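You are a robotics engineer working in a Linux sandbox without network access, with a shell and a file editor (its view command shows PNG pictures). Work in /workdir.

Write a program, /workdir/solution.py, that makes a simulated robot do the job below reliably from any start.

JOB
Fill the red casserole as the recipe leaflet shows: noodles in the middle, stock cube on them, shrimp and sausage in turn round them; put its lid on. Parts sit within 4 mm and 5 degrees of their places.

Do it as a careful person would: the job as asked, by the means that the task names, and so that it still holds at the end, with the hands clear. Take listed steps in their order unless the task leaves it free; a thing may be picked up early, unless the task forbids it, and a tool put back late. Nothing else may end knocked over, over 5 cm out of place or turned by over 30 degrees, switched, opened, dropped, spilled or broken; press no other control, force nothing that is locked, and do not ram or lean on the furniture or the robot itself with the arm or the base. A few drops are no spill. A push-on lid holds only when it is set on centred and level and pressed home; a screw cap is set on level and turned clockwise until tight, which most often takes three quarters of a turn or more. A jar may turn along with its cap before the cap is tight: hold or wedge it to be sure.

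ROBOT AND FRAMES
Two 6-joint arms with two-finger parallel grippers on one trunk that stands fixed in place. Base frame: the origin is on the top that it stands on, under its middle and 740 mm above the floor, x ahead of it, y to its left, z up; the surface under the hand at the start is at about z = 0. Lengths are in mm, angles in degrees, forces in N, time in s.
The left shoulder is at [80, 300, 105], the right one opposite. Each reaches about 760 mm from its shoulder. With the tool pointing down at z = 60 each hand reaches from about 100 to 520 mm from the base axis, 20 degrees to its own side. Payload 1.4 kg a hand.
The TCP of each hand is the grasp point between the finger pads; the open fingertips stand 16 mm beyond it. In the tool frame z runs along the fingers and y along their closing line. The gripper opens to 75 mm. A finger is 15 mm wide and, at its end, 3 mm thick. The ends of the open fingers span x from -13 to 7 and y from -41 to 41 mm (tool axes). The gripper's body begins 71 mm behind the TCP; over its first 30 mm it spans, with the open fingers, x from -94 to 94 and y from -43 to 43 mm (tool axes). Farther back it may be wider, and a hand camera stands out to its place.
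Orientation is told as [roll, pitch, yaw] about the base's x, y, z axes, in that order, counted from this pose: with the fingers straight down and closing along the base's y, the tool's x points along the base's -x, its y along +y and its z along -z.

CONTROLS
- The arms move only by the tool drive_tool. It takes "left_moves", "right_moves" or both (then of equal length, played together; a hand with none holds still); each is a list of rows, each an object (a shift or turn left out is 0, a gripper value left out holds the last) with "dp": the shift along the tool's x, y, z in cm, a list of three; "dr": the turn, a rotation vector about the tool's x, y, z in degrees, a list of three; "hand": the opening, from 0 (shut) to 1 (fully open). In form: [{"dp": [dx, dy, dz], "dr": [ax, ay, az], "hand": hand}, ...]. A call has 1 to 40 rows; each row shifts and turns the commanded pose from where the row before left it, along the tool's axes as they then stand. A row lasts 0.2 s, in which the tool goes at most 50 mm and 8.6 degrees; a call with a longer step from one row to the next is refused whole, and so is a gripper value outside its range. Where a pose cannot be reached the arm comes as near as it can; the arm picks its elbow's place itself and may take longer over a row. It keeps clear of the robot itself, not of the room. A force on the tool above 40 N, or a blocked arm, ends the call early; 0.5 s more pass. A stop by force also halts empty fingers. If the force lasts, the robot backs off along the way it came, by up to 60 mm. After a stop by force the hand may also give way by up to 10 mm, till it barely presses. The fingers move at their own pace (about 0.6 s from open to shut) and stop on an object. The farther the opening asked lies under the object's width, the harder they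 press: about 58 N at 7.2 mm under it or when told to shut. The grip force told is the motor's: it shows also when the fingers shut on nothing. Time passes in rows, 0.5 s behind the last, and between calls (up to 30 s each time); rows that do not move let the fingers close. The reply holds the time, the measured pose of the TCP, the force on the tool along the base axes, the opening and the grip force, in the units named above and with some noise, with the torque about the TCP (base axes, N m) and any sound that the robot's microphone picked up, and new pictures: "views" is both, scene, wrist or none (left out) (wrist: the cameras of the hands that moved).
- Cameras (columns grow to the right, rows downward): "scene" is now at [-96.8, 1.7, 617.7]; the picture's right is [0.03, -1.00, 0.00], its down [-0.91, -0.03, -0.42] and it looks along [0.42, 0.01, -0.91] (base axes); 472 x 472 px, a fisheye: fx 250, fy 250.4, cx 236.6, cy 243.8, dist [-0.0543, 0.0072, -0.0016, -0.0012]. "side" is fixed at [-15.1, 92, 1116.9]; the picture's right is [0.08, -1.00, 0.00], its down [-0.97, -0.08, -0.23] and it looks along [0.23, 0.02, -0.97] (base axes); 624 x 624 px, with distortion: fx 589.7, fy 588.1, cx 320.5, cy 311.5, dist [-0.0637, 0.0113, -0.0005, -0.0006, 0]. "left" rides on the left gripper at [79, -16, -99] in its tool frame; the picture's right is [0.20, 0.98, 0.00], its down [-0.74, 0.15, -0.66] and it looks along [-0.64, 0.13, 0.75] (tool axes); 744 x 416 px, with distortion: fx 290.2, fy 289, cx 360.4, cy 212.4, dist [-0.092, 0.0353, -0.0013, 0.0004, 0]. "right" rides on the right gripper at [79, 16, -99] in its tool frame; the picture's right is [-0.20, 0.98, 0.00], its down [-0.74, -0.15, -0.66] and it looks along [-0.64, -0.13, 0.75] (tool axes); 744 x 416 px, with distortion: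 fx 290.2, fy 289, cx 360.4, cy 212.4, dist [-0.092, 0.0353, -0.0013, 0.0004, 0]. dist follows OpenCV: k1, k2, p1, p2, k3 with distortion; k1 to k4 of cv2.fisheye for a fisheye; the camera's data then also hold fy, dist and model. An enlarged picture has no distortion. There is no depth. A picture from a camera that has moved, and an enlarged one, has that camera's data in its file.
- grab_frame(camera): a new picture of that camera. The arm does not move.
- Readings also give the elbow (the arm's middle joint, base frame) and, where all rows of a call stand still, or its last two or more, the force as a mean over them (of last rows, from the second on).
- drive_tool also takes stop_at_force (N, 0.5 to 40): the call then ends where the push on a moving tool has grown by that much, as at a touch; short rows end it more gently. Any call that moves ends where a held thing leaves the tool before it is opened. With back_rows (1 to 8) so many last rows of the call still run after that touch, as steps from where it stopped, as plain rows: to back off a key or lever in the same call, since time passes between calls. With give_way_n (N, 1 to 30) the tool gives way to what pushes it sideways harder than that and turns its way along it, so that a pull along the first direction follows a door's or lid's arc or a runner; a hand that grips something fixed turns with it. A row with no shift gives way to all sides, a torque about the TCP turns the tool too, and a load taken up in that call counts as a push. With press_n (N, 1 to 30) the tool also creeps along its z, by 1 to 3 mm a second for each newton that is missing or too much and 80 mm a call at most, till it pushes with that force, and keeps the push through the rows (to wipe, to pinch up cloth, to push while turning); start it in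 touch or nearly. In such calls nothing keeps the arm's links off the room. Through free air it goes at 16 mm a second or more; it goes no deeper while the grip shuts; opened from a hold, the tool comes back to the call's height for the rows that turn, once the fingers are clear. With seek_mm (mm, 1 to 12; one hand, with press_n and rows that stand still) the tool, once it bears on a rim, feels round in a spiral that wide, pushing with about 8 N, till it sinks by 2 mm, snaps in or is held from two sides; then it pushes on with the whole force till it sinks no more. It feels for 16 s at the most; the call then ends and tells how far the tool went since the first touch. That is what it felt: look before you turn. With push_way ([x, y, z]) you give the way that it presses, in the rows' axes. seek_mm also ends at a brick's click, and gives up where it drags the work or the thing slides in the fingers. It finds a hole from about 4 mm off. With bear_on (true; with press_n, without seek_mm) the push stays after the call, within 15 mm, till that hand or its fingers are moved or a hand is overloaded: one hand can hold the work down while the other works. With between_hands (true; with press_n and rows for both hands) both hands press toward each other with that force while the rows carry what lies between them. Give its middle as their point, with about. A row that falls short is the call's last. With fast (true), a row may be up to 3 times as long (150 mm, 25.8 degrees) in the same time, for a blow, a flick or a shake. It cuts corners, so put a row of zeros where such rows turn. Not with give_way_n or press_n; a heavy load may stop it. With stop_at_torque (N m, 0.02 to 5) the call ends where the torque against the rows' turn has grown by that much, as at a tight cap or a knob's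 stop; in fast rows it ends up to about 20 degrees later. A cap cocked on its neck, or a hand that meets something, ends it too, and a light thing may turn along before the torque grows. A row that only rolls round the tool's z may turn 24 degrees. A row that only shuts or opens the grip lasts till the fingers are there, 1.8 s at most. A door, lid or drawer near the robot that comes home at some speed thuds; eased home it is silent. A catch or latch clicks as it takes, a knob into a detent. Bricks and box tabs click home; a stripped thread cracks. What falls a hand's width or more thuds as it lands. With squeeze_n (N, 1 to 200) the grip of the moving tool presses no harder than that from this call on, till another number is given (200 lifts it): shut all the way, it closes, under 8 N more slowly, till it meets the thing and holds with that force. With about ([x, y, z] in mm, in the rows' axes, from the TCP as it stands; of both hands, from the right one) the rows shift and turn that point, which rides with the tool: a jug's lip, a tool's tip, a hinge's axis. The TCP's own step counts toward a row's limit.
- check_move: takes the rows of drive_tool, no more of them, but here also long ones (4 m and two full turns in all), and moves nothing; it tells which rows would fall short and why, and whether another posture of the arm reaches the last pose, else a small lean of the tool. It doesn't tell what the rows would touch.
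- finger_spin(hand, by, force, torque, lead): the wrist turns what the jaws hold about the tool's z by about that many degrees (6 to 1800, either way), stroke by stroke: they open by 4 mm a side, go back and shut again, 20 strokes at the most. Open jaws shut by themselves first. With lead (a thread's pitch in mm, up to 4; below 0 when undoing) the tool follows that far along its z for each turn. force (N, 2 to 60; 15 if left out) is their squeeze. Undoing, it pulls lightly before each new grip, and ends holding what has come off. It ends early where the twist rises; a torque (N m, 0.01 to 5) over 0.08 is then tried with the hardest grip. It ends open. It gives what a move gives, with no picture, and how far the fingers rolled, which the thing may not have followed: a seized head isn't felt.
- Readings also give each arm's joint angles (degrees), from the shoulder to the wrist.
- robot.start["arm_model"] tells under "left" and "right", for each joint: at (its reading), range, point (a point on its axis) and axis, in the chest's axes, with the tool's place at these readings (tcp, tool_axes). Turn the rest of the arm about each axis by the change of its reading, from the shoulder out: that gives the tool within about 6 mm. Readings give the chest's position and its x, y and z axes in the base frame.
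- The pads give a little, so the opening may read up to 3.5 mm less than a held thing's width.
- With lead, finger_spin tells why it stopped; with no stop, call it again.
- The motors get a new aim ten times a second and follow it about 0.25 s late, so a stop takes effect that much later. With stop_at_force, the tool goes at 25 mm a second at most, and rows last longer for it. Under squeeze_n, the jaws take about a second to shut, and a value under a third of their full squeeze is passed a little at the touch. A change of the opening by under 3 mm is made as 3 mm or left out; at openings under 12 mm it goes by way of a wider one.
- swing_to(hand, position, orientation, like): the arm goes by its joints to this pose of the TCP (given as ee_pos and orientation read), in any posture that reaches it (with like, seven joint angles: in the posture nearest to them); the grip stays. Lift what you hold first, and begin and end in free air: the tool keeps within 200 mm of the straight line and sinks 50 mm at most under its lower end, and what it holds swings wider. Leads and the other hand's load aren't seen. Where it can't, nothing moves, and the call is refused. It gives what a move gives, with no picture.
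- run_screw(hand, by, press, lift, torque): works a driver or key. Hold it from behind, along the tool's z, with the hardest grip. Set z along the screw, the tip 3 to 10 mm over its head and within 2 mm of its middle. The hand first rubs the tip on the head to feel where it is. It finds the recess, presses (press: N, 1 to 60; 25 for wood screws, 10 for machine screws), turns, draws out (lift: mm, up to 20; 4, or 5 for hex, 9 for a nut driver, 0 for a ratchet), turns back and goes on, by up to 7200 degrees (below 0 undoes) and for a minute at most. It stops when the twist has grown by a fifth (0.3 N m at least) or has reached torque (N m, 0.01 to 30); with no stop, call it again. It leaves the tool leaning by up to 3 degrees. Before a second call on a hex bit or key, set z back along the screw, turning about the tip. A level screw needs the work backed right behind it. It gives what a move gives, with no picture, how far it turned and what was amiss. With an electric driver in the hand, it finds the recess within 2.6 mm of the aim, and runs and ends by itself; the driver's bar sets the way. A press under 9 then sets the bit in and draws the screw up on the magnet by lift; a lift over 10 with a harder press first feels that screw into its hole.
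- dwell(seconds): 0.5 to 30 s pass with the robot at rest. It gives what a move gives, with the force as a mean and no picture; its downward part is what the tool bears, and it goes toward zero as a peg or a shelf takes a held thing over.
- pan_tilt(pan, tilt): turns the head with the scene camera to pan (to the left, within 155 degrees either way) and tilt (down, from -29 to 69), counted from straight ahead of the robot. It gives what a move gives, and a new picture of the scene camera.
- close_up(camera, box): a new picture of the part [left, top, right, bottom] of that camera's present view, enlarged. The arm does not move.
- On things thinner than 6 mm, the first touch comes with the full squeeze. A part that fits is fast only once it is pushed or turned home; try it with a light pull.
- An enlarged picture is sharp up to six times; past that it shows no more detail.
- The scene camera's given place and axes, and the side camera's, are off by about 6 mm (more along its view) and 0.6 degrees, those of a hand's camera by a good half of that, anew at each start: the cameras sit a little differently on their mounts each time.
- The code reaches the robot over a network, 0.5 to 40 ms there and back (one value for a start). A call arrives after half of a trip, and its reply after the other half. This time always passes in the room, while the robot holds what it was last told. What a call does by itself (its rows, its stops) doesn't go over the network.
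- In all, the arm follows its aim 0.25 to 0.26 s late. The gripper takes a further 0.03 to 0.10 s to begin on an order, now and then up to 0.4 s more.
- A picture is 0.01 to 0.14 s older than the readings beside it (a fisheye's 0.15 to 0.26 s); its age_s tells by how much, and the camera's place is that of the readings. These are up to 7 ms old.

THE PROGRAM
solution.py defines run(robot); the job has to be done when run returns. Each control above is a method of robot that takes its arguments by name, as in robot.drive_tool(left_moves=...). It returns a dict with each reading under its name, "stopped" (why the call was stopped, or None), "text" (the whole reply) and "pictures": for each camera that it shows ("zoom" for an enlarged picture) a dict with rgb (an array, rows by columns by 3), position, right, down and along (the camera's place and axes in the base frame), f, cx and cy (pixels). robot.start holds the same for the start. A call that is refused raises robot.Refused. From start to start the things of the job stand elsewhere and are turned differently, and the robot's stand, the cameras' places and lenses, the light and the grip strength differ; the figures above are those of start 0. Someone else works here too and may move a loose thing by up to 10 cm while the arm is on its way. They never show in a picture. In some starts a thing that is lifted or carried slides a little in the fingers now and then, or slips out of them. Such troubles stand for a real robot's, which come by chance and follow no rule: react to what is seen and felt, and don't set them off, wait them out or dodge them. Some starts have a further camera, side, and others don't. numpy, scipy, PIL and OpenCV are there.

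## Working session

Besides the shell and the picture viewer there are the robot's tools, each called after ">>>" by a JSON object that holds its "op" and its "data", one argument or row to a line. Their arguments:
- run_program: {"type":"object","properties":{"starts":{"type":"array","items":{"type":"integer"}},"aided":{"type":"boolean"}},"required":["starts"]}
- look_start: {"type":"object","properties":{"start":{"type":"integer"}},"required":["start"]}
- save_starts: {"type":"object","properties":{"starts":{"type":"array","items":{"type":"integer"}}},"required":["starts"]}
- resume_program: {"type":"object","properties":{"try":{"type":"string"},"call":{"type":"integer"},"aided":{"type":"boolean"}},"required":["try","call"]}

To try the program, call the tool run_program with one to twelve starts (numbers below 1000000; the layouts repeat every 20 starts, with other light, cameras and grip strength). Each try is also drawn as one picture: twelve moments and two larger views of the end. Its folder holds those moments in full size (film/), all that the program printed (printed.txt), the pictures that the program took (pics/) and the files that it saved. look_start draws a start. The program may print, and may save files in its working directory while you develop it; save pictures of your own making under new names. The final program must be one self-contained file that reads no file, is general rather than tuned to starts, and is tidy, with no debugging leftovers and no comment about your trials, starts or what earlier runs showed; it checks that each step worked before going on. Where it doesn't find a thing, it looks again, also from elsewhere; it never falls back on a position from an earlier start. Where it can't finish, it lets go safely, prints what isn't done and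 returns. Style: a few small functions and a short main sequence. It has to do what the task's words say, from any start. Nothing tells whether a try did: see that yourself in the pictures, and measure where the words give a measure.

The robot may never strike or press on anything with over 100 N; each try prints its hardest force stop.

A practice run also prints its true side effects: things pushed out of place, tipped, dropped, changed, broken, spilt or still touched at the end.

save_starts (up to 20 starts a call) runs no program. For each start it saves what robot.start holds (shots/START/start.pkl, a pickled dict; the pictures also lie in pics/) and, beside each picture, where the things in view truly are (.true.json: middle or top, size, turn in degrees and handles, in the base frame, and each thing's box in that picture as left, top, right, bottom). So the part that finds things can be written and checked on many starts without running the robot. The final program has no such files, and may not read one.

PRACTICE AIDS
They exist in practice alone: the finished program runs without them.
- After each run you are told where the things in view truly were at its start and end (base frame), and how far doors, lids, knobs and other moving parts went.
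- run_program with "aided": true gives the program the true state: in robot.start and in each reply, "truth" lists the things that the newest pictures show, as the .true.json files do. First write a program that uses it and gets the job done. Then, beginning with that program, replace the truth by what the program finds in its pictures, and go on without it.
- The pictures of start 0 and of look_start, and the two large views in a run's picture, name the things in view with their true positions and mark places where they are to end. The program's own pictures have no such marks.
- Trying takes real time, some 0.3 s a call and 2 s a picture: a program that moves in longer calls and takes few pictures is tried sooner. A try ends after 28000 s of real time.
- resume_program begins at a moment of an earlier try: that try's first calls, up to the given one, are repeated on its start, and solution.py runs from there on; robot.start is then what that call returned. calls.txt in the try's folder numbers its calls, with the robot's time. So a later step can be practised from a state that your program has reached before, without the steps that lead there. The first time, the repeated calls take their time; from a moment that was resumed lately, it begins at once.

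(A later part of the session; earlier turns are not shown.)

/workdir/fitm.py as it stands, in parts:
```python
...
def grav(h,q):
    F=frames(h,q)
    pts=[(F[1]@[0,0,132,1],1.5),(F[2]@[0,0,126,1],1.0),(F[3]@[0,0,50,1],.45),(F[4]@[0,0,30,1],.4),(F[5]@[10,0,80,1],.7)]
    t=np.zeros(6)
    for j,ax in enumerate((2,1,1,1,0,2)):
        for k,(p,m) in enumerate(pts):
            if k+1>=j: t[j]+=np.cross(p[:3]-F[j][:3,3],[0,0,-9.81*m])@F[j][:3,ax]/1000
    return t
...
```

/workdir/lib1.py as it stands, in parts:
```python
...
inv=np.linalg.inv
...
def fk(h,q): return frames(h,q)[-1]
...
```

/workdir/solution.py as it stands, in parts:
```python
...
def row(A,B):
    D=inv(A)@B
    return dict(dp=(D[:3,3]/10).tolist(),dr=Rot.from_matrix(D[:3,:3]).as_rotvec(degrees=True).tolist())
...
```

View /workdir/v/a.png

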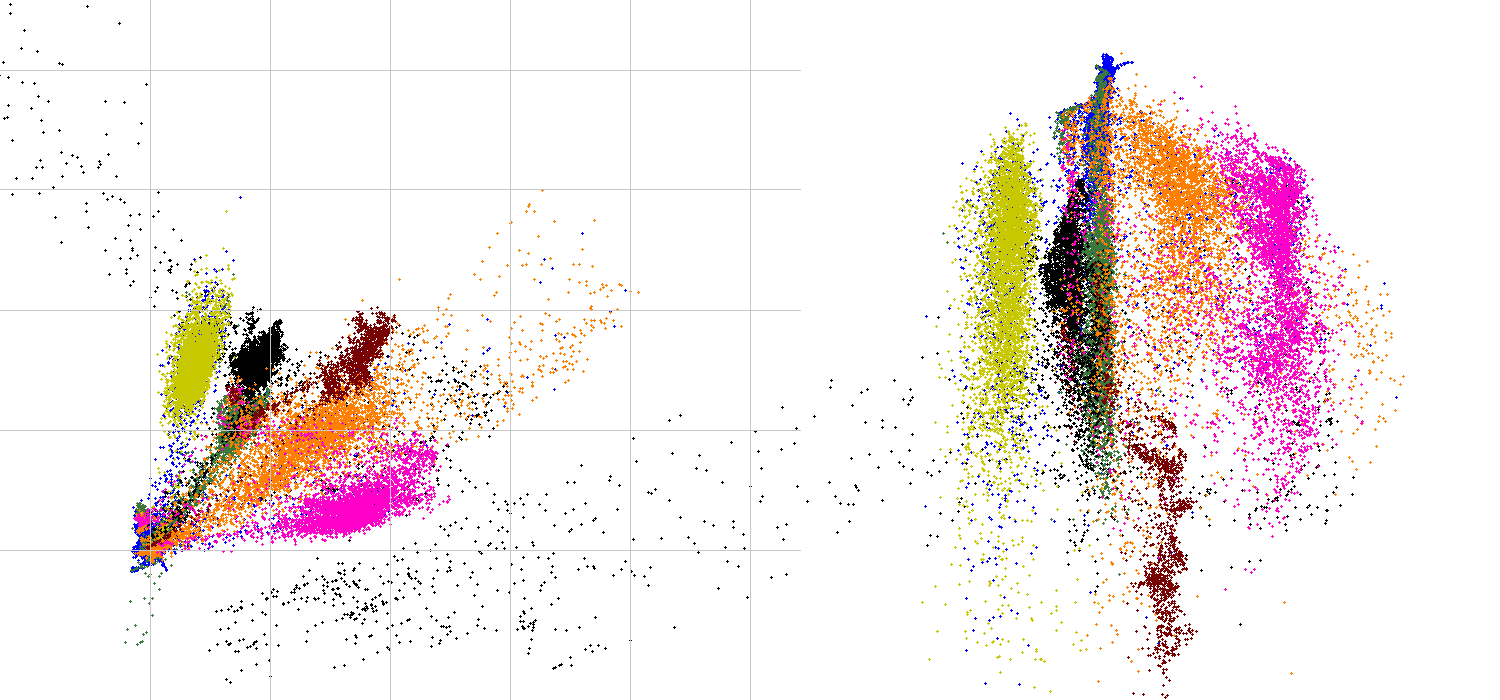

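```bash
mkdir -p /workdir/src; cd /workdir
cat > src/a_geometry.py <<'E'
"""Fills the red casserole as its recipe leaflet shows, then puts the lid on.

Lengths are in mm and angles in degrees. A pose is a 4 x 4 matrix in the base frame.
"""
from dataclasses import dataclass
from itertools import product

import cv2
import numpy as np
from numpy.linalg import inv, norm
from scipy.optimize import least_squares
from scipy.spatial.transform import Rotation


class Trouble(Exception):
    """A step did not work."""


# ---------------------------------------------------------------- poses

def shift(x=0.0, y=0.0, z=0.0):
    offsets = np.stack(np.broadcast_arrays(x, y, z), -1)
    pose = np.tile(np.eye(4), offsets.shape[:-1] + (1, 1))
    pose[..., :3, 3] = offsets
    return pose


def turn(axis, degrees):
    angle = np.radians(degrees)
    i, j = ('xyz'.index(axis) + 1) % 3, ('xyz'.index(axis) + 2) % 3
    pose = np.tile(np.eye(4), np.shape(angle) + (1, 1))
    pose[..., i, i] = pose[..., j, j] = np.cos(angle)
    pose[..., j, i], pose[..., i, j] = np.sin(angle), -np.sin(angle)
    return pose


def twist(numbers):
    """The pose of a shift and a rotation vector."""
    pose = shift(*numbers[:3])
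    pose[:3, :3] = Rotation.from_rotvec(numbers[3:], degrees=True).as_matrix()
    return pose


def untwist(pose):
    return np.r_[pose[:3, 3], Rotation.from_matrix(pose[:3, :3]).as_rotvec(degrees=True)]


def apply(pose, points):
    return np.asarray(points) @ np.swapaxes(pose[..., :3, :3], -1, -2) + pose[..., None, :3, 3]


def heading(pose):
    return np.degrees(np.arctan2(pose[1, 0], pose[0, 0]))


def slant(pose):
    return np.degrees(np.arccos(np.clip(pose[..., 2, 2], -1, 1)))


def grid(*axes):
    return np.array(list(product(*axes)), float)


def circle(radius, z=0.0, count=24):
    angle = np.linspace(0, 2 * np.pi, count, endpoint=False)
    return np.c_[radius * np.cos(angle), radius * np.sin(angle), np.full(count, z)]


# ---------------------------------------------------------------- kinematics

SIDES = {'left': 1, 'right': -1}
UPPER_ARM, FOREARM, WRIST, ELBOW_BEND = 264.0, 252.2, 74.0, 13.76
LINKS = [shift(x=20), shift(z=UPPER_ARM), shift(z=FOREARM), shift(z=WRIST), shift(), shift(44, 0, 166.3)]
LOWEST = np.array([-130, -80, 12, -84, -80, -111])
HIGHEST = np.array([130, 110, 168, 85, 80, 111])
DOWN = turn('y', 180)


def shoulder(side):
    return shift(60, 300 * side, 105)


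def forward(side, joints):
    angles = joints + ELBOW_BEND * np.array([0, 0, -1, 1, 0, 0])
    pose = shoulder(side)
    for number, (axis, link) in enumerate(zip('zyyyxz', LINKS)):
        pose = pose @ turn(axis, angles[..., number]) @ link
    return pose


def inverse(side, pose):
    """The joint angles for tool poses, NaN where the arm is too short."""
    wrist = inv(shoulder(side)) @ pose @ inv(LINKS[5])
    swing = np.degrees(np.arctan2(wrist[..., 1, 3], wrist[..., 0, 3]))
    wrist = turn('z', -swing) @ wrist
    pitch = np.arctan2(wrist[..., 0, 2], wrist[..., 2, 2]) % (2 * np.pi)
    out = wrist[..., 0, 3] - LINKS[0][0, 3] - WRIST * np.sin(pitch)
    up = wrist[..., 2, 3] - WRIST * np.cos(pitch)
    with np.errstate(invalid='ignore'):
        bend = np.arccos((out ** 2 + up ** 2 - UPPER_ARM ** 2 - FOREARM ** 2) / (2 * UPPER_ARM * FOREARM))
    upper = np.arctan2(out, up) - np.arctan2(FOREARM * np.sin(bend), UPPER_ARM + FOREARM * np.cos(bend))
    elbow = bend + np.radians(ELBOW_BEND)
    lean = -np.arcsin(np.clip(wrist[..., 1, 2], -1, 1))
    roll = np.arctan2(wrist[..., 1, 0], wrist[..., 1, 1])
    return np.degrees(np.stack([np.radians(swing), upper, elbow, pitch - upper - elbow, lean, roll], -1))


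def spare(joints):
    """Degrees left to the nearest joint limit, negative when out of reach."""
    return np.nan_to_num(np.minimum(joints - LOWEST, HIGHEST - joints).min(-1), nan=-99)


def burden(joints):
    """The arm's weight on each joint, in N m."""
    upper, fore = np.sin(np.radians([joints[1], joints[1] + joints[2] - ELBOW_BEND]))
    pitch = np.radians(joints[1:4].sum())
    wrist = 1.6 * np.sin(pitch)
    return np.array([0, 8.5 * upper + 5 * fore + wrist, 5 * fore + wrist, wrist, np.sin(np.radians(joints[4])), 0])
E
cat > t_k.py <<'E'
import sys;sys.path.insert(0,'src')
from a_geometry import *
import lib1,fitm
for i in range(4):
    q=np.random.uniform([-60,-20,50,20,-40,-100],[60,60,130,80,40,100])
    print(np.abs(forward(1,q)-lib1.fk('left',q)).max(),np.abs(inverse(1,forward(1,q))-q).max(),burden(q).round(2),fitm.grav('left',q).round(2))
E
python3 t_k.py; python3 fitm.py 006_start10
```

```text
0.0 1.4210854715202004e-14 [ 0.    2.55  4.82  1.49 -0.18  0.  ] [0.   2.67 4.95 1.57 0.02 0.06]
0.0 2.4868995751603507e-14 [ 0.    8.77  2.7  -0.26  0.52  0.  ] [ 0.    8.78  2.67 -0.33 -0.34  0.04]
0.0 1.4210854715202004e-14 [ 0.    6.92  1.93 -1.15 -0.58  0.  ] [ 0.    6.98  1.96 -1.16  0.28 -0.01]
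0.0 2.842170943040401e-14 [ 0.   12.35  5.2   0.68 -0.1   0.  ] [ 0.   12.43  5.24  0.66  0.05 -0.  ]
===== left
['off', 'mount', 'R'] rms 1.467
      off [ 0.99 -0.17  1.41  0.05  0.96  0.32]
      mount [ 1.6  -2.38 -6.33 -0.28  0.01  0.37]
      R [2.33]
['off', 'mount', 'R', 'grav'] rms 1.417
      off [ 1.07  0.13 -0.51  0.61  1.06  0.37]
      mount [ 1.56 -4.22 -4.36 -0.31  0.04  0.34]
      R [2.24]
      grav [ 0.   -0.04  0.26  0.13  0.51 -4.64]
['off', 'mount', 'R', 'grav', 'back'] rms 0.781
      off [ 0.99  0.18 -1.3   1.32  1.04  0.39]
      mount [ 0.64 -5.09  0.15  0.02  0.28  0.19]
      R [0.87]
      grav [ 0.   -0.01  0.23  0.4   1.08  0.12]
      back [-0.26 -0.04 -0.02 -0.12 -0.16 -0.12]
['off', 'mount', 'R', 'grav', 'back', 'base'] rms 0.568
      off [ 1.16 -0.09 -0.66  1.69  1.37  0.42]
      mount [ 0.7  -4.09 -0.45 -0.14  0.23  0.2 ]
      R [0.03]
      grav [ 0.    0.04  0.14  0.39  1.   -0.65]
      back [-0.23 -0.07 -0.02 -0.12 -0.15 -0.06]
      base [ 2.45 -2.82 -3.42  0.21 -0.86  0.03]
['off', 'mount', 'R', 'grav', 'back', 'gain'] rms 0.684
      off [ 0.24  0.35 -0.46  1.37  1.04  0.26]
      mount [ 0.75 -4.95  0.78 -0.06  0.24  0.27]
      R [-0.31]
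      grav [-0.    0.06 -0.    0.68  2.81 -0.93]
      back [-0.23 -0.05 -0.03 -0.13 -0.16 -0.17]
      gain [-1.43 -1.13 -0.14 -0.26  1.82  0.23]
===== right
['off', 'mount', 'R'] rms 1.239
      off [-0.93  0.3   1.04  0.45  0.33  4.75]
      mount [-1.61  1.97 -2.66 -0.21  0.26  0.26]
      R [1.66]
['off', 'mount', 'R', 'grav'] rms 1.222
      off [-0.93  0.22 -0.78  0.88  0.31  4.84]
      mount [-1.75  0.53 -0.75 -0.14  0.3   0.15]
      R [1.57]
      grav [-0.    0.    0.27  0.02  0.78  1.11]
['off', 'mount', 'R', 'grav', 'back'] rms 0.691
      off [-1.03  0.31 -0.73  1.38  0.21  4.58]
      mount [-0.63 -0.77  2.38 -0.13  0.05  0.26]
      R [0.51]
      grav [ 0.    0.02  0.12  0.48  0.84 -1.81]
      back [-0.23 -0.07 -0.03 -0.09 -0.15  0.05]
['off', 'mount', 'R', 'grav', 'back', 'base'] rms 0.527
      off [-1.08  0.71 -0.27  1.47  0.04  4.44]
      mount [-0.6   0.43  1.8  -0.1   0.05  0.37]
      R [0.23]
      grav [ 0.    0.04  0.03  0.53  0.69 -0.95]
      back [-0.23 -0.1  -0.03 -0.09 -0.14  0.01]
      base [ 0.82  0.77 -2.86  0.18 -0.92 -0.03]
['off', 'mount', 'R', 'grav', 'back', 'gain'] rms 0.664
      off [-1.12  0.54 -1.06  1.45  0.22  4.58]
      mount [-0.75 -0.71  1.25 -0.14  0.06  0.27]
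      R [0.97]
      grav [ 0.   -0.04  0.18  0.65  1.23 -1.44]
      back [-0.22 -0.08 -0.04 -0.09 -0.15  0.06]
      gain [0.18 1.83 0.85 1.13 0.72 0.02]
```

```bash
cd /workdir; python3 - <<'E'
s=open('src/a_geometry.py').read()
i=s.index('# ---------------------------------------------------------------- kinematics')
open('src/a_geometry.py','w').write(s[:i].rstrip()+'\n')
E
cat > src/b_arm.py <<'E'


# ---------------------------------------------------------------- cameras

class View:
    """An enlarged picture, which has no distortion, and the pose of its camera."""

    def __init__(self, picture, pose):
        self.rgb = picture['rgb'].astype(np.float32)
        self.focal, self.centre = picture['f'], np.array([picture['cx'], picture['cy']])
        self.pose = pose

    def pixels(self, points):
        local = (points - self.pose[:3, 3]) @ self.pose[:3, :3]
        return local[..., :2] / np.maximum(local[..., 2:], 1) * self.focal + self.centre

    def rays(self, pixels):
        """Directions in the camera's own axes."""
        return np.c_[(pixels - self.centre) / self.focal, np.ones(len(pixels))]

    def sample(self, image, points):
        """The image at a two-dimensional array of points, NaN outside it."""
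        pixels = self.pixels(points).astype(np.float32)
        return cv2.remap(image, pixels, None, cv2.INTER_LINEAR, borderValue=(np.nan,) * 3)


def camera_pose(picture):
    pose = shift(*picture['position'])
    pose[:3, :3] = Rotation.from_matrix(np.c_[picture['right'], picture['down'], picture['along']]).as_matrix()
    return pose


def close_up(robot, name, pose, points):
    """A picture that just holds the points, or the whole view if there are none."""
    lens = robot.start['pictures'][name]
    size = np.array(lens['rgb'].shape[1::-1])
    low, high = np.zeros(2), size
    if points is not None:
        local = apply(inv(pose), points)
        aside = norm(local[:, :2], axis=1)
        angle = np.minimum(np.arctan2(aside, local[:, 2]), 1.1)
        out = angle if lens.get('model') == 'fisheye' else np.tan(angle)
        out = out * (1 + lens['dist'][0] * out ** 2 + lens['dist'][1] * out ** 4)
        pixels = local[:, :2] * (lens['f'] * out / aside)[:, None] + [lens['cx'], lens['cy']]
        low, high = np.clip(pixels.min(0), 0, size - 60), np.clip(pixels.max(0), 60, size)
    return robot.close_up(camera=name, box=[int(side) for side in np.r_[low, high]])['pictures']['zoom']


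# ---------------------------------------------------------------- arms

UPPER_ARM, FOREARM, WRIST, ELBOW_BEND = 264.0, 252.2, 74.0, 13.76
LINKS = [shift(x=20), shift(z=UPPER_ARM), shift(z=FOREARM), shift(z=WRIST), shift(), shift(44, 0, 166.3)]
LOWEST = np.array([-130, -80, 22, -85, -82, -114])
HIGHEST = np.array([130, 110, 168, 86, 82, 114])
DOWN = turn('y', 180)

# How an arm differs from its readings: what is expected, and how far off that may be.
FLAWS = np.array([[0, 0, 0, 0, 0, 0],                        # shoulder mount
                  [0, 0, 0, 0, 0, 0],                        # camera mount
                  [0, 0, 0, 0, 0, 0],                        # joint offsets
                  [0, .04, .08, .45, .8, 0],                 # sag per N m
                  [.23, .07, .03, .11, .15, .05]])           # slack in the gears
FLAW_SPREAD = np.array([[4, 4, 3, 1, 1, .3], [2.5, 2.5, 3, .3, .3, .3], [2, 2, 2, 2, 2, 4],
                        [1e-3, .04, .1, .2, .4, 1e-3], [.06, .05, .03, .05, .05, .05]])


def forward(shoulder, joints):
    angles = joints + ELBOW_BEND * np.array([0, 0, -1, 1, 0, 0])
    pose = shoulder
    for number, (axis, link) in enumerate(zip('zyyyxz', LINKS)):
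        pose = pose @ turn(axis, angles[..., number]) @ link
    return pose


def inverse(shoulder, pose):
    """The joint angles for tool poses, NaN where the arm is too short."""
    wrist = inv(shoulder) @ pose @ inv(LINKS[5])
    swing = np.degrees(np.arctan2(wrist[..., 1, 3], wrist[..., 0, 3]))
    wrist = turn('z', -swing) @ wrist
    pitch = np.arctan2(wrist[..., 0, 2], wrist[..., 2, 2]) % (2 * np.pi)
    out = wrist[..., 0, 3] - LINKS[0][0, 3] - WRIST * np.sin(pitch)
    up = wrist[..., 2, 3] - WRIST * np.cos(pitch)
    with np.errstate(invalid='ignore'):
        bend = np.arccos((out ** 2 + up ** 2 - UPPER_ARM ** 2 - FOREARM ** 2) / (2 * UPPER_ARM * FOREARM))
    upper = np.arctan2(out, up) - np.arctan2(FOREARM * np.sin(bend), UPPER_ARM + FOREARM * np.cos(bend))
    elbow = bend + np.radians(ELBOW_BEND)
    lean = -np.arcsin(np.clip(wrist[..., 1, 2], -1, 1))
    roll = np.arctan2(wrist[..., 1, 0], wrist[..., 1, 1])
    return np.degrees(np.stack([np.radians(swing), upper, elbow, pitch - upper - elbow, lean, roll], -1))


def burden(joints):
    """The arm's weight on each joint, in N m."""
    upper, fore, wrist, lean = np.sin(np.radians([joints[1], joints[1:3].sum() - ELBOW_BEND,
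                                                  joints[1:4].sum(), joints[4]]))
    return np.r_[0, np.cumsum([1.6 * wrist, 5 * fore, 8.5 * upper])[::-1], -.6 * lean, 0]


class Arm:
    """One arm with its camera. `motors` are the angles it reads, `joints` the true ones."""

    def __init__(self, robot, name):
        self.robot, self.name = robot, name
        self.side = 1 if name == 'left' else -1
        self.origin = shift(60, 300 * self.side, 105)
        self.flaws = FLAWS.copy()
        self.read(robot.start)
        self.mount = inv(forward(self.origin, self.motors)) @ camera_pose(robot.start['pictures'][name])
        self.aim = self.motors
        self.friction, self.bias = np.array([.45, 1.3, 1, 1.1, 1, 1]), np.zeros(6)
        self.way, self.turned_at, self.play_then = np.zeros(6), self.motors, np.zeros(6)

    def read(self, reply):
        pose = shift(*reply[self.name + '_ee_pos'])
        pose[:3, :3] = Rotation.from_euler('xyz', reply[self.name + '_orientation'], degrees=True).as_matrix()
        self.motors = inverse(self.origin, pose @ DOWN)
        self.opening = reply[self.name + '_opening']

    def play(self, motors):
        """Where each joint is within its slack, from -1 to 1."""
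        return np.clip(self.play_then - (motors - self.turned_at) / np.maximum(self.flaws[4], .01), -1, 1)

    def true_joints(self, motors, play):
        return motors + self.flaws[2] + self.flaws[3] * burden(motors) + self.flaws[4] * play

    def camera_at(self, motors, play):
        return forward(self.shoulder, self.true_joints(motors, play)) @ self.lens

    @property
    def shoulder(self):
        return self.origin @ twist(self.flaws[0])

    @property
    def lens(self):
        return self.mount @ twist(self.flaws[1])

    @property
    def joints(self):
        return self.true_joints(self.motors, self.play(self.motors))

    @property
    def pose(self):
        return forward(self.shoulder, self.joints)

    def spare(self, joints):
        """Degrees left to the nearest joint limit, negative when out of reach."""
        motors = joints - self.flaws[2]
        return np.nan_to_num(np.minimum(motors - LOWEST, HIGHEST - motors).min(-1), nan=-99)

    def look(self, points=None):
        picture = close_up(self.robot, self.name, self.pose @ self.lens, points)
        self.motors = inverse(self.origin, camera_pose(picture) @ inv(self.mount))
        view = View(picture, self.pose @ self.lens)
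        view.posture = self.motors, self.play(self.motors)
        return view

    def lead(self, motors):
        """How far the aim has to be ahead of the motors to overcome their friction."""
        load = np.r_[1, .25 + .115 * abs(burden(motors)[1]), 1, 1, 1, 1]
        return self.way * self.friction * load

    def rows_to(self, aim, step):
        span = aim - self.aim
        lengths = np.abs(span) @ np.array([11, 11, 9, 4.3, 3, .8]), np.abs(span).sum()
        for count in range(1, int(max(lengths[0] / step, lengths[1] / 8)) + 2):
            poses = forward(self.origin, self.aim + span * np.linspace(0, 1, count + 1)[:, None])
            moves = np.array([untwist(move) for move in inv(poses[:-1]) @ poses[1:]])
            if norm(moves[:, :3], axis=1).max() <= step and norm(moves[:, 3:], axis=1).max() <= 8:
                break
        self.aim = aim
        return [{'dp': list(move[:3] / 10), 'dr': list(move[3:])} for move in moves]

    def drive(self, rows, **options):
        for first in range(0, len(rows), 40):
            reply = self.robot.drive_tool(**{self.name + '_moves': rows[first:first + 40]}, **options)
            self.read(reply)
            if reply['stopped'] or 'short' in reply['text']:
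                self.aim, self.way, self.bias = self.motors, np.zeros(6), np.zeros(6)
                raise Trouble(f"the {self.name} arm was stopped: {reply['stopped'] or 'it fell short'}")

    def follow(self, path, step=40):
        """Goes through true joint angles, at most `step` mm in a row."""
        rows, motors, way_before = [], self.motors, self.way
        for joints in path:
            change = joints - self.true_joints(motors, self.play(motors))
            way = np.where(np.abs(change) > .05, np.sign(change), self.way)
            turning = way != self.way
            if turning.any():
                self.play_then = np.where(turning, self.play(motors), self.play_then)
                self.turned_at, self.way = np.where(turning, motors, self.turned_at), way
                rows += self.rows_to(motors + self.bias + self.lead(motors), 40)
            wanted = joints - (self.true_joints(joints, -way) - joints)
            motors = np.where(np.abs(change) > .05, wanted, motors)
            rows += self.rows_to(motors + self.bias + self.lead(motors), step)
        self.drive(rows + [{}] * (2 if step > 15 else 0))
        surplus = self.aim - self.motors - self.bias - self.lead(self.motors)
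        self.friction = np.clip(self.friction + .12 * surplus * self.way * (self.way == -way_before), .2, 2.5)
        self.bias = np.clip(self.aim - self.motors - self.lead(self.motors), -1.5, 1.5)

    def line(self, pose, step=12):
        """Goes straight to a tool pose."""
        start = self.pose
        move = untwist(inv(start) @ pose)
        shares = np.linspace(0, 1, int(norm(move[:3]) / 12) + 2)[1:]
        path = inverse(self.shoulder, np.array([start @ twist(move * share) for share in shares]))
        if self.spare(path).min() < -2:
            raise Trouble(f'the {self.name} arm cannot reach')
        self.follow(path, step)

    def settle(self, pose, within=.8, tries=5):
        """Steps toward a tool pose until it is there; gives the distance left."""
        for _ in range(tries):
            self.line(pose)
            miss = untwist(inv(pose) @ self.pose)
            if norm(miss[:3]) < within and norm(miss[3:]) < within:
                break
        return norm(miss[:3])

    def grip(self, opening, **options):
        self.drive([{'hand': opening / 75}], **options)
E
cat > src/c_casserole.py <<'E'


# ---------------------------------------------------------------- the casserole
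# Its own frame: the origin under its middle, x along the handles, away from the robot.

RIM_RADIUS, RIM_Z, FLOOR_Z = 110.0, 68.0, 4.0
HANDLE_Z = 56.0


def handle_marks():
    """Points on the middle line of the two handles, and the level direction across it."""
    legs = [([end * out, side * (31 - .13 * (out - 118)), HANDLE_Z], [.13 * end, side, 0])
            for end, side, out in product((1, -1), (1, -1), range(120, 136, 3))]
    return np.array(legs).transpose(1, 0, 2)


def ridges(view, image, points, across, width, reach, contrast):
    """Finds a bright line of the image near each point; gives which were found, and their rays."""
    offsets = np.arange(-reach - width, reach + width + .1, .25)
    side = int(width * 4)
    profiles = view.sample(image, points[:, None] + across[:, None] * offsets[:, None])
    height = np.nan_to_num(profiles[:, side:-side] - np.maximum(profiles[:, :-2 * side], profiles[:, 2 * side:]))
    found = np.flatnonzero(height.max(1) > contrast)
    window = height[found].argmax(1)[:, None] + np.arange(2 * side + 1)
    bump = profiles[found[:, None], window]
    bump = np.nan_to_num(np.clip(bump - (bump[:, [side]] + bump[:, [0, -1]].max(1)[:, None]) / 2, 0, None))
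    middle = (bump * offsets[window]).sum(1) / bump.sum(1)
    return found, view.rays(view.pixels(points[found] + across[found] * middle[:, None]))


def rim_image(view):
    rgb = cv2.GaussianBlur(view.rgb, (0, 0), .7)
    return (rgb[..., 0] - rgb[..., 1:].mean(2)) / (rgb.sum(2) + 30)


def handle_image(view):
    return -np.log(cv2.GaussianBlur(view.rgb, (0, 0), .7)[..., 0].clip(45))


def sight_marks(view, pot, reach):
    """The rim's red line and the black handles: points, directions along them, and the rays that show them."""
    marks = []
    for image, (points, across), width, contrast in (
            (rim_image(view), (circle(RIM_RADIUS, RIM_Z, 120), circle(1, 0, 120)), 3.25, .05),
            (handle_image(view), handle_marks(), 10, .35)):
        found, rays = ridges(view, image, apply(pot, points), across @ pot[:3, :3].T, width, reach, contrast)
        marks.append([points[found], np.cross([0, 0, 1], across[found]), rays])
    return np.concatenate(marks, axis=1)


def mark_misses(marks, camera, pot):
    """By how many mm the rays miss their marks."""
    points, along, rays = marks
    local = inv(pot) @ camera
    normals = np.cross(rays @ local[:3, :3].T, along)
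    return ((points - local[:3, 3]) * normals).sum(1) / norm(normals, axis=1)


def fit_casserole(view, pot, reach=14):
    """The casserole's pose as this view shows it, and the marks that fit it."""
    spread = np.r_[2 * reach, 2 * reach, 5, 1, 1, 3]
    change = np.zeros(6)
    for reach, scale in ((reach, reach / 6), (8, 1), (4, .4), (3, .3)):
        marks = sight_marks(view, pot @ twist(change), reach)
        change = least_squares(
            lambda x: np.r_[mark_misses(marks, view.pose, pot @ twist(x)) / scale, x / spread],
            change, loss='cauchy').x
    pot = pot @ twist(change)
    return pot, marks[:, np.abs(mark_misses(marks, view.pose, pot)) < .9]
E
cat > build.sh <<'E'
#!/bin/bash
# usage: build.sh extra-files...   (core parts + given files -> solution.py)
cd /workdir; cat "$@" > solution.py; python3 -c "import ast;ast.parse(open('solution.py').read())"
E
chmod +x build.sh
cat > x_cal.py <<'E'

import pickle
def park(arm):
    arm.follow([np.array([0,-25,80,80,0,0.]),np.array([30*arm.side,-25,80,80,0,0.])])
def run(robot):
    arms=[Arm(robot,n) for n in('left','right')]
    t=[t for t in robot.start['truth'] if t['name']=='red casserole'][0]
    pot=shift(*t['centre'][:2])@turn('z',t['yaw']+90);C=pot[:3,3]
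    for a in arms: park(a)
    log=[];rng=np.random.default_rng(0)
    for a in arms:
        n=3000
        P=rng.uniform([150,C[1]-330,125],[C[0]+90,C[1]+150,190],(n,3))
        az=np.degrees(np.arctan2(P[:,1]-300*a.side,P[:,0]-60))
        T=shift(*P.T)@turn('z',az)@turn('y',180-rng.uniform(-10,45,n))@turn('x',rng.uniform(-25,25,n))@turn('z',rng.uniform(-110,110,n))
        q=inverse(a.shoulder,T)
        L=apply(inv(T@a.lens),apply(pot,circle(110,68)))
        seen=((np.abs(L[...,0])<1.15*L[...,2])&(np.abs(L[...,1])<.65*L[...,2])).mean(1)
        q=q[(a.spare(q)>3)&(seen>.6)&(np.abs(q[:,0])<80)]
        print(a.name,len(q))
        ch=[0]
        while len(ch)<24: ch.append(norm((q[:,None]-q[ch])*[2,1.5,1,1,1,.5],axis=2).min(1).argmax())
        a.follow([np.array([0,-25,80,80,0,0.])])
        def shot(tag,joints):
            v=a.look();log.append(dict(arm=a.name,tag=tag,v=v.__dict__|dict(rgb=v.rgb.astype(np.uint8)),want=joints,got=a.joints,aim=a.aim,way=a.way,fr=a.friction,bias=a.bias,mount=a.mount))
        for k in ch:
            a.follow([q[k]]);shot('cal',q[k])
        if a.name=='left' and robot.start['truth'] and t['centre'][0]==262:
            q0=inverse(a.shoulder,shift(C[0]-40,C[1],150)@turn('z',-30)@turn('y',165))
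            a.follow([q0-2]);a.follow([q0])
            for d in [.2,.4,.6,.4,.2,0,-.2,-.4,-.6,-.4,-.2,0,.2,.4]:
                a.drive(a.rows_to(a.aim+np.sign(d-getattr(a,'d',0))*np.array([.25,0,0,.5,.5,0]),40));a.d=d
                shot('stair',q0)
        park(a)
    pickle.dump(dict(log=log,pot=pot),open('log.pkl','wb'))
E
sed -i 's/for d in \[.2,.4,.6,.4,.2,0,-.2,-.4,-.6,-.4,-.2,0,.2,.4\]:/for d in [1,2,1,0,-1,-2,-3,-4,-5,-6,-7,-8,-7,-6,-5,-4,-3,-2,-1,0,1,2]:/' x_cal.py
./build.sh src/a_geometry.py src/b_arm.py src/c_casserole.py x_cal.py
```

```text
(no output)
```

>>> {"op": "run_program", "data": {
  "starts": [1,2,3],
  "aided": true
}}

```text
start 1: the program crashed; ended at 128 s after 102 calls; force stops 0; side effects: none; picture: runs/012_start1/film.png
truly, at the start (base frame, mm): red casserole middle [262.0, 102.0, 34.0], turned -92.0 degrees; boiled shrimp middle [123.0, -67.0, 16.0], turned -131.0 degrees; smoked sausage chunk middle [114.0, -202.0, 23.0], turned -20.0 degrees; boiled shrimp middle [150.0, -149.0, 16.0], turned 8.0 degrees; smoked sausage chunk middle [210.0, -220.0, 23.0], turned -42.0 degrees; boiled shrimp middle [214.0, -86.0, 16.0], turned 88.0 degrees; smoked sausage chunk middle [442.0, -235.0, 14.0], turned 156.0 degrees; boiled shrimp middle [210.0, -147.0, 16.0], turned -95.0 degrees; smoked sausage chunk middle [308.0, -213.0, 23.0], turned -177.0 degrees; half noodle block middle [293.0, -116.0, 21.0], turned -5.0 degrees; half noodle block middle [375.0, -118.0, 21.0], turned 1.0 degrees; stock cube middle [482.0, -177.0, 10.0], turned 177.0 degrees; casserole lid middle [307.0, 358.0, 29.0], turned -92.0 degrees; three-armed spreader middle [369.0, -335.0, 14.0], turned -90.0 degrees; green pepper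 square middle [277.0, -304.0, 11.0], turned -90.0 degrees; steel skewer middle [383.0, -457.0, 70.0], turned -90.0 degrees
truly, at the end (base frame, mm): red casserole middle [262.0, 102.0, 34.0], turned -92.0 degrees; boiled shrimp middle [123.0, -67.0, 16.0], turned -131.0 degrees; smoked sausage chunk middle [114.0, -202.0, 23.0], turned -20.0 degrees; boiled shrimp middle [150.0, -149.0, 16.0], turned 8.0 degrees; smoked sausage chunk middle [210.0, -220.0, 23.0], turned -42.0 degrees; boiled shrimp middle [214.0, -86.0, 16.0], turned 88.0 degrees; smoked sausage chunk middle [442.0, -235.0, 14.0], turned 156.0 degrees; boiled shrimp middle [210.0, -147.0, 16.0], turned -95.0 degrees; smoked sausage chunk middle [308.0, -213.0, 23.0], turned -177.0 degrees; half noodle block middle [293.0, -116.0, 21.0], turned -5.0 degrees; half noodle block middle [375.0, -118.0, 21.0], turned 1.0 degrees; stock cube middle [482.0, -177.0, 10.0], turned 177.0 degrees; casserole lid middle [307.0, 358.0, 29.0], turned -92.0 degrees; sausage round middle [215.0, -304.0, 17.0], turned -81.0 degrees; sausage round middle [153.0, -304.0, 17.0], turned -99.0 degrees; white prep board middle [264.0, -150.0, 5.0], turned -92.0 degrees
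left 551
right 888
Traceback (most recent call last):
  File "solution.py", line 382, in run
    a.follow([q[k]]);shot('cal',q[k])
    ~~~~~~~~^^^^^^^^
  File "solution.py", line 261, in follow
    self.drive(rows + [{}] * (2 if step > 15 else 0))
    ~~~~~~~~~~^^^^^^^^^^^^^^^^^^^^^^^^^^^^^^^^^^^^^^^
  File "solution.py", line 245, in drive
    raise Trouble(f"the {self.name} arm was stopped: {reply['stopped'] or 'it fell short'}")
<run_path>.Trouble: the right arm was stopped: it fell short

start 2: the program crashed; ended at 17 s after 6 calls; force stops 0; side effects: none; picture: runs/012_start2/film.png
truly, at the start (base frame, mm): red casserole middle [371.0, 150.0, 34.0], turned -90.0 degrees; boiled shrimp middle [260.0, -5.0, 16.0], turned -146.0 degrees; smoked sausage chunk middle [240.0, -59.0, 23.0], turned -89.0 degrees; boiled shrimp middle [412.0, -147.0, 16.0], turned 133.0 degrees; smoked sausage chunk middle [324.0, -165.0, 23.0], turned -40.0 degrees; boiled shrimp middle [324.0, -31.0, 16.0], turned 90.0 degrees; smoked sausage chunk middle [664.0, -184.0, 14.0], turned -123.0 degrees; boiled shrimp middle [326.0, -106.0, 16.0], turned 170.0 degrees; smoked sausage chunk middle [614.0, -68.0, 14.0], turned 61.0 degrees; half noodle block middle [404.0, -58.0, 21.0], turned -3.0 degrees; half noodle block middle [486.0, -58.0, 21.0], turned 3.0 degrees; stock cube middle [481.0, -189.0, 19.0], turned 160.0 degrees; casserole lid middle [382.0, 401.0, 29.0], turned -89.0 degrees; green pepper square middle [377.0, -316.0, 11.0], turned -81.0 degrees; green pepper square middle [377.0, -254.0, 11.0], turned -90.0 degrees; small wooden board middle [376.0, -285.0, 3.0], turned -90.0 degrees
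truly, at the end (base frame, mm): red casserole middle [371.0, 150.0, 34.0], turned -90.0 degrees; boiled shrimp middle [260.0, -5.0, 16.0], turned -146.0 degrees; smoked sausage chunk middle [240.0, -59.0, 23.0], turned -89.0 degrees; boiled shrimp middle [412.0, -147.0, 16.0], turned 133.0 degrees; smoked sausage chunk middle [324.0, -165.0, 23.0], turned -40.0 degrees; boiled shrimp middle [324.0, -31.0, 16.0], turned 90.0 degrees; smoked sausage chunk middle [664.0, -184.0, 14.0], turned -123.0 degrees; boiled shrimp middle [326.0, -106.0, 16.0], turned 170.0 degrees; smoked sausage chunk middle [614.0, -68.0, 14.0], turned 61.0 degrees; half noodle block middle [404.0, -58.0, 21.0], turned -3.0 degrees; half noodle block middle [486.0, -58.0, 21.0], turned 3.0 degrees; stock cube middle [481.0, -189.0, 19.0], turned 160.0 degrees; casserole lid middle [382.0, 401.0, 29.0], turned -89.0 degrees; cayenne jar middle [251.0, 575.0, 40.0], turned -90.0 degrees; pepper jar middle [331.0, 575.0, 40.0], turned -65.0 degrees; sausage round middle [253.0, -316.0, 17.0], turned -90.0 degrees
left 649
Traceback (most recent call last):
  File "solution.py", line 382, in run
    a.follow([q[k]]);shot('cal',q[k])
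    ~~~~~~~~^^^^^^^^
  File "solution.py", line 261, in follow
    self.drive(rows + [{}] * (2 if step > 15 else 0))
    ~~~~~~~~~~^^^^^^^^^^^^^^^^^^^^^^^^^^^^^^^^^^^^^^^
  File "solution.py", line 245, in drive
    raise Trouble(f"the {self.name} arm was stopped: {reply['stopped'] or 'it fell short'}")
<run_path>.Trouble: the left arm was stopped: it fell short

start 3: the program crashed; ended at 56 s after 26 calls; force stops 0; side effects: none; picture: runs/012_start3/film.png
truly, at the start (base frame, mm): red casserole middle [249.0, 39.0, 34.0], turned -90.0 degrees; boiled shrimp middle [120.0, -128.0, 14.0], turned -79.0 degrees; smoked sausage chunk middle [151.0, -282.0, 23.0], turned 28.0 degrees; boiled shrimp middle [129.0, -199.0, 16.0], turned -64.0 degrees; smoked sausage chunk middle [224.0, -265.0, 23.0], turned -40.0 degrees; boiled shrimp middle [224.0, -131.0, 16.0], turned 90.0 degrees; smoked sausage chunk middle [214.0, -203.0, 23.0], turned 36.0 degrees; boiled shrimp middle [542.0, -242.0, 7.0], turned 30.0 degrees; smoked sausage chunk middle [342.0, -269.0, 23.0], turned 1.0 degrees; half noodle block middle [304.0, -158.0, 21.0], turned -3.0 degrees; half noodle block middle [385.0, -145.0, 21.0], turned -172.0 degrees; stock cube middle [480.0, -270.0, 10.0], turned 9.0 degrees; casserole lid middle [280.0, 294.0, 29.0], turned -86.0 degrees; three-armed spreader middle [369.0, -385.0, 14.0], turned -90.0 degrees; green pepper square middle [277.0, -354.0, 11.0], turned -90.0 degrees; small wooden board middle [276.0, -385.0, 3.0], turned -90.0 degrees
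truly, at the end (base frame, mm): red casserole middle [249.0, 39.0, 34.0], turned -90.0 degrees; boiled shrimp middle [120.0, -128.0, 14.0], turned -79.0 degrees; smoked sausage chunk middle [151.0, -282.0, 23.0], turned 28.0 degrees; boiled shrimp middle [129.0, -199.0, 16.0], turned -64.0 degrees; smoked sausage chunk middle [224.0, -265.0, 23.0], turned -40.0 degrees; boiled shrimp middle [224.0, -131.0, 16.0], turned 90.0 degrees; smoked sausage chunk middle [214.0, -203.0, 23.0], turned 36.0 degrees; boiled shrimp middle [542.0, -242.0, 7.0], turned 30.0 degrees; smoked sausage chunk middle [342.0, -269.0, 23.0], turned 1.0 degrees; half noodle block middle [304.0, -158.0, 21.0], turned -3.0 degrees; half noodle block middle [385.0, -145.0, 21.0], turned -172.0 degrees; stock cube middle [480.0, -270.0, 10.0], turned 9.0 degrees; casserole lid middle [280.0, 294.0, 29.0], turned -86.0 degrees; steel skewer middle [383.0, -507.0, 70.0], turned -90.0 degrees; green pepper square middle [215.0, -416.0, 11.0], turned -99.0 degrees; sausage round middle [215.0, -354.0, 17.0], turned -81.0 degrees
left 536
Traceback (most recent call last):
  File "solution.py", line 382, in run
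    a.follow([q[k]]);shot('cal',q[k])
    ~~~~~~~~^^^^^^^^
  File "solution.py", line 261, in follow
    self.drive(rows + [{}] * (2 if step > 15 else 0))
    ~~~~~~~~~~^^^^^^^^^^^^^^^^^^^^^^^^^^^^^^^^^^^^^^^
  File "solution.py", line 245, in drive
    raise Trouble(f"the {self.name} arm was stopped: {reply['stopped'] or 'it fell short'}")
<run_path>.Trouble: the left arm was stopped: it fell short
```

```bash
cd /workdir; ls runs/012_start2; cut -c1-900 runs/012_start2/calls.txt | tail -5; echo; cut -c1-500 runs/012_start3/calls.txt | tail -3
```

```text
calls.txt
film
film.png
pics
printed.txt
solution.py
2 6.9 s drive_tool
3 8.9 s drive_tool
4 12.6 s drive_tool
5 12.7 s close_up
6 16.6 s drive_tool

24 52.5 s drive_tool
25 52.5 s close_up
26 55.6 s drive_tool
```

```bash
cd /workdir; python3 - <<'E'
s=open('src/b_arm.py').read()
s=s.replace("""            if reply['stopped'] or 'short' in reply['text']:
""","""            if reply['stopped'] or 'short' in reply['text']:
                print(reply['text'][:300], '|', reply['text'][-500:], self.aim.round(1), self.motors.round(1))  # DEBUG
""")
open('src/b_arm.py','w').write(s)
s=open('x_cal.py').read()
s=s.replace("a.follow([q[k]]);shot('cal',q[k])","""try: a.follow([q[k]])
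            except Trouble: continue
            shot('cal',q[k])""")
open('x_cal.py','w').write(s)
E
./build.sh src/a_geometry.py src/b_arm.py src/c_casserole.py x_cal.py
```

```text
(no output)
```

>>> {"op": "run_program", "data": {
  "starts": [1],
  "aided": true
}}

```text
start 1: the program ran to its end; ended at 217 s after 146 calls; force stops 0; side effects: none; picture: runs/013_start1/film.png
truly, at the start (base frame, mm): red casserole middle [262.0, 102.0, 34.0], turned -92.0 degrees; boiled shrimp middle [123.0, -67.0, 16.0], turned -131.0 degrees; smoked sausage chunk middle [114.0, -202.0, 23.0], turned -20.0 degrees; boiled shrimp middle [150.0, -149.0, 16.0], turned 8.0 degrees; smoked sausage chunk middle [210.0, -220.0, 23.0], turned -42.0 degrees; boiled shrimp middle [214.0, -86.0, 16.0], turned 88.0 degrees; smoked sausage chunk middle [442.0, -235.0, 14.0], turned 156.0 degrees; boiled shrimp middle [210.0, -147.0, 16.0], turned -95.0 degrees; smoked sausage chunk middle [308.0, -213.0, 23.0], turned -177.0 degrees; half noodle block middle [293.0, -116.0, 21.0], turned -5.0 degrees; half noodle block middle [375.0, -118.0, 21.0], turned 1.0 degrees; stock cube middle [482.0, -177.0, 10.0], turned 177.0 degrees; casserole lid middle [307.0, 358.0, 29.0], turned -92.0 degrees; three-armed spreader middle [369.0, -335.0, 14.0], turned -90.0 degrees; green pepper square middle [277.0, -304.0, 11.0], turned -90.0 degrees; steel skewer middle [383.0, -457.0, 70.0], turned -90.0 degrees
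truly, at the end (base frame, mm): red casserole middle [262.0, 102.0, 34.0], turned -92.0 degrees; boiled shrimp middle [123.0, -67.0, 16.0], turned -131.0 degrees; smoked sausage chunk middle [114.0, -202.0, 23.0], turned -20.0 degrees; boiled shrimp middle [150.0, -149.0, 16.0], turned 8.0 degrees; smoked sausage chunk middle [210.0, -220.0, 23.0], turned -42.0 degrees; boiled shrimp middle [214.0, -86.0, 16.0], turned 88.0 degrees; smoked sausage chunk middle [442.0, -235.0, 14.0], turned 156.0 degrees; boiled shrimp middle [210.0, -147.0, 16.0], turned -95.0 degrees; smoked sausage chunk middle [308.0, -213.0, 23.0], turned -177.0 degrees; half noodle block middle [293.0, -116.0, 21.0], turned -5.0 degrees; half noodle block middle [375.0, -118.0, 21.0], turned 1.0 degrees; stock cube middle [482.0, -177.0, 10.0], turned 177.0 degrees; casserole lid middle [307.0, 358.0, 29.0], turned -92.0 degrees; steel skewer middle [383.0, -457.0, 70.0], turned -90.0 degrees; steel skewer middle [382.0, -502.0, 70.0], turned -90.0 degrees; green pepper square middle [215.0, -366.0, 11.0], turned -99.0 degrees
left 551
right 888
clock: 127.2
left_ee_pos: [245.0, 408.3, 340.0]
left_orientation: [-0.1, -47.1, 30.4]
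left_force: [2.3, -2.2, -0.4]
left_torque: [0.06, -0.03, 0.11]
left_opening: 74.9
left_finger_force: 0.0
left_joint angles: [-30.6, -25.6, 0.0, 79.5, 79.1, 89.7, -0.2]
left_elbow: [-21.2, 251.9, 343.0]
right_ee_pos | [-0.04, -0.08, -0.15]
right_opening: 74.9
right_finger_force: 0.2
right_joint angles: [1.9, -40.1, 0.0, 133.2, 64.8, 52.5, -39.7]
right_elbow: [-89.9, -304.9, 306.8]
right hand out of reach, approached as far as the arm can: row 11 (row 11: the arm would meet the robot's body; short by 4.0 mm and 1.0 degrees)
right joints allow a turn about the tool's z of: [0.0, -80.0]
chest position: [-0.0, -0.1, 105.0]
chest axes: [[1.0, 0.0, 0.0], [0.0, 1.0, 0.0], [0.0, 0.0, 1.0]]
head pan, tilt: [3.7, 64.3] [ -1.2 -42.1 135.5  66.9 -41.  -43.5] [  1.9 -40.  133.2  64.8 -37.6 -39.9]
clock: 132.3
left_ee_pos: [244.9, 408.4, 340.1]
left_orientation: [-0.1, -47.1, 30.4]
left_force: [0.6, -1.9, -0.4]
left_torque: [0.04, -0.08, 0.14]
left_opening: 74.9
left_finger_force: 0.1
left_joint angles: [-30.6, -25.6, 0.0, 79.4, 79.1, 89.7, -0.2]
left_elbow: [-21.2, 251.9, 343.0]
right_ee_pos | e: [-0.41, 0.04, 0.06]
right_opening: 74.9
right_finger_force: 0.0
right_joint angles: [70.4, -49.5, 0.0, 138.6, 55.7, 100.1, -23.5]
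right_elbow: [-0.7, -469.9, 276.9]
right hand out of reach, approached as far as the arm can: row 6 (row 6: the arm would meet the robot's body; short by 7.0 mm and 7.0 degrees)
right joints allow a turn about the tool's z of: [0.0, -80.0]
chest position: [-0.0, -0.1, 105.0]
chest axes: [[1.0, 0.0, 0.0], [0.0, 1.0, 0.0], [0.0, 0.0, 1.0]]
head pan, tilt: [3.7, 64.3] [ 40.9 -28.2 139.4  30.1 -25.   61.4] [ 70.5 -49.4 138.6  55.7  10.2 -23.4]
```

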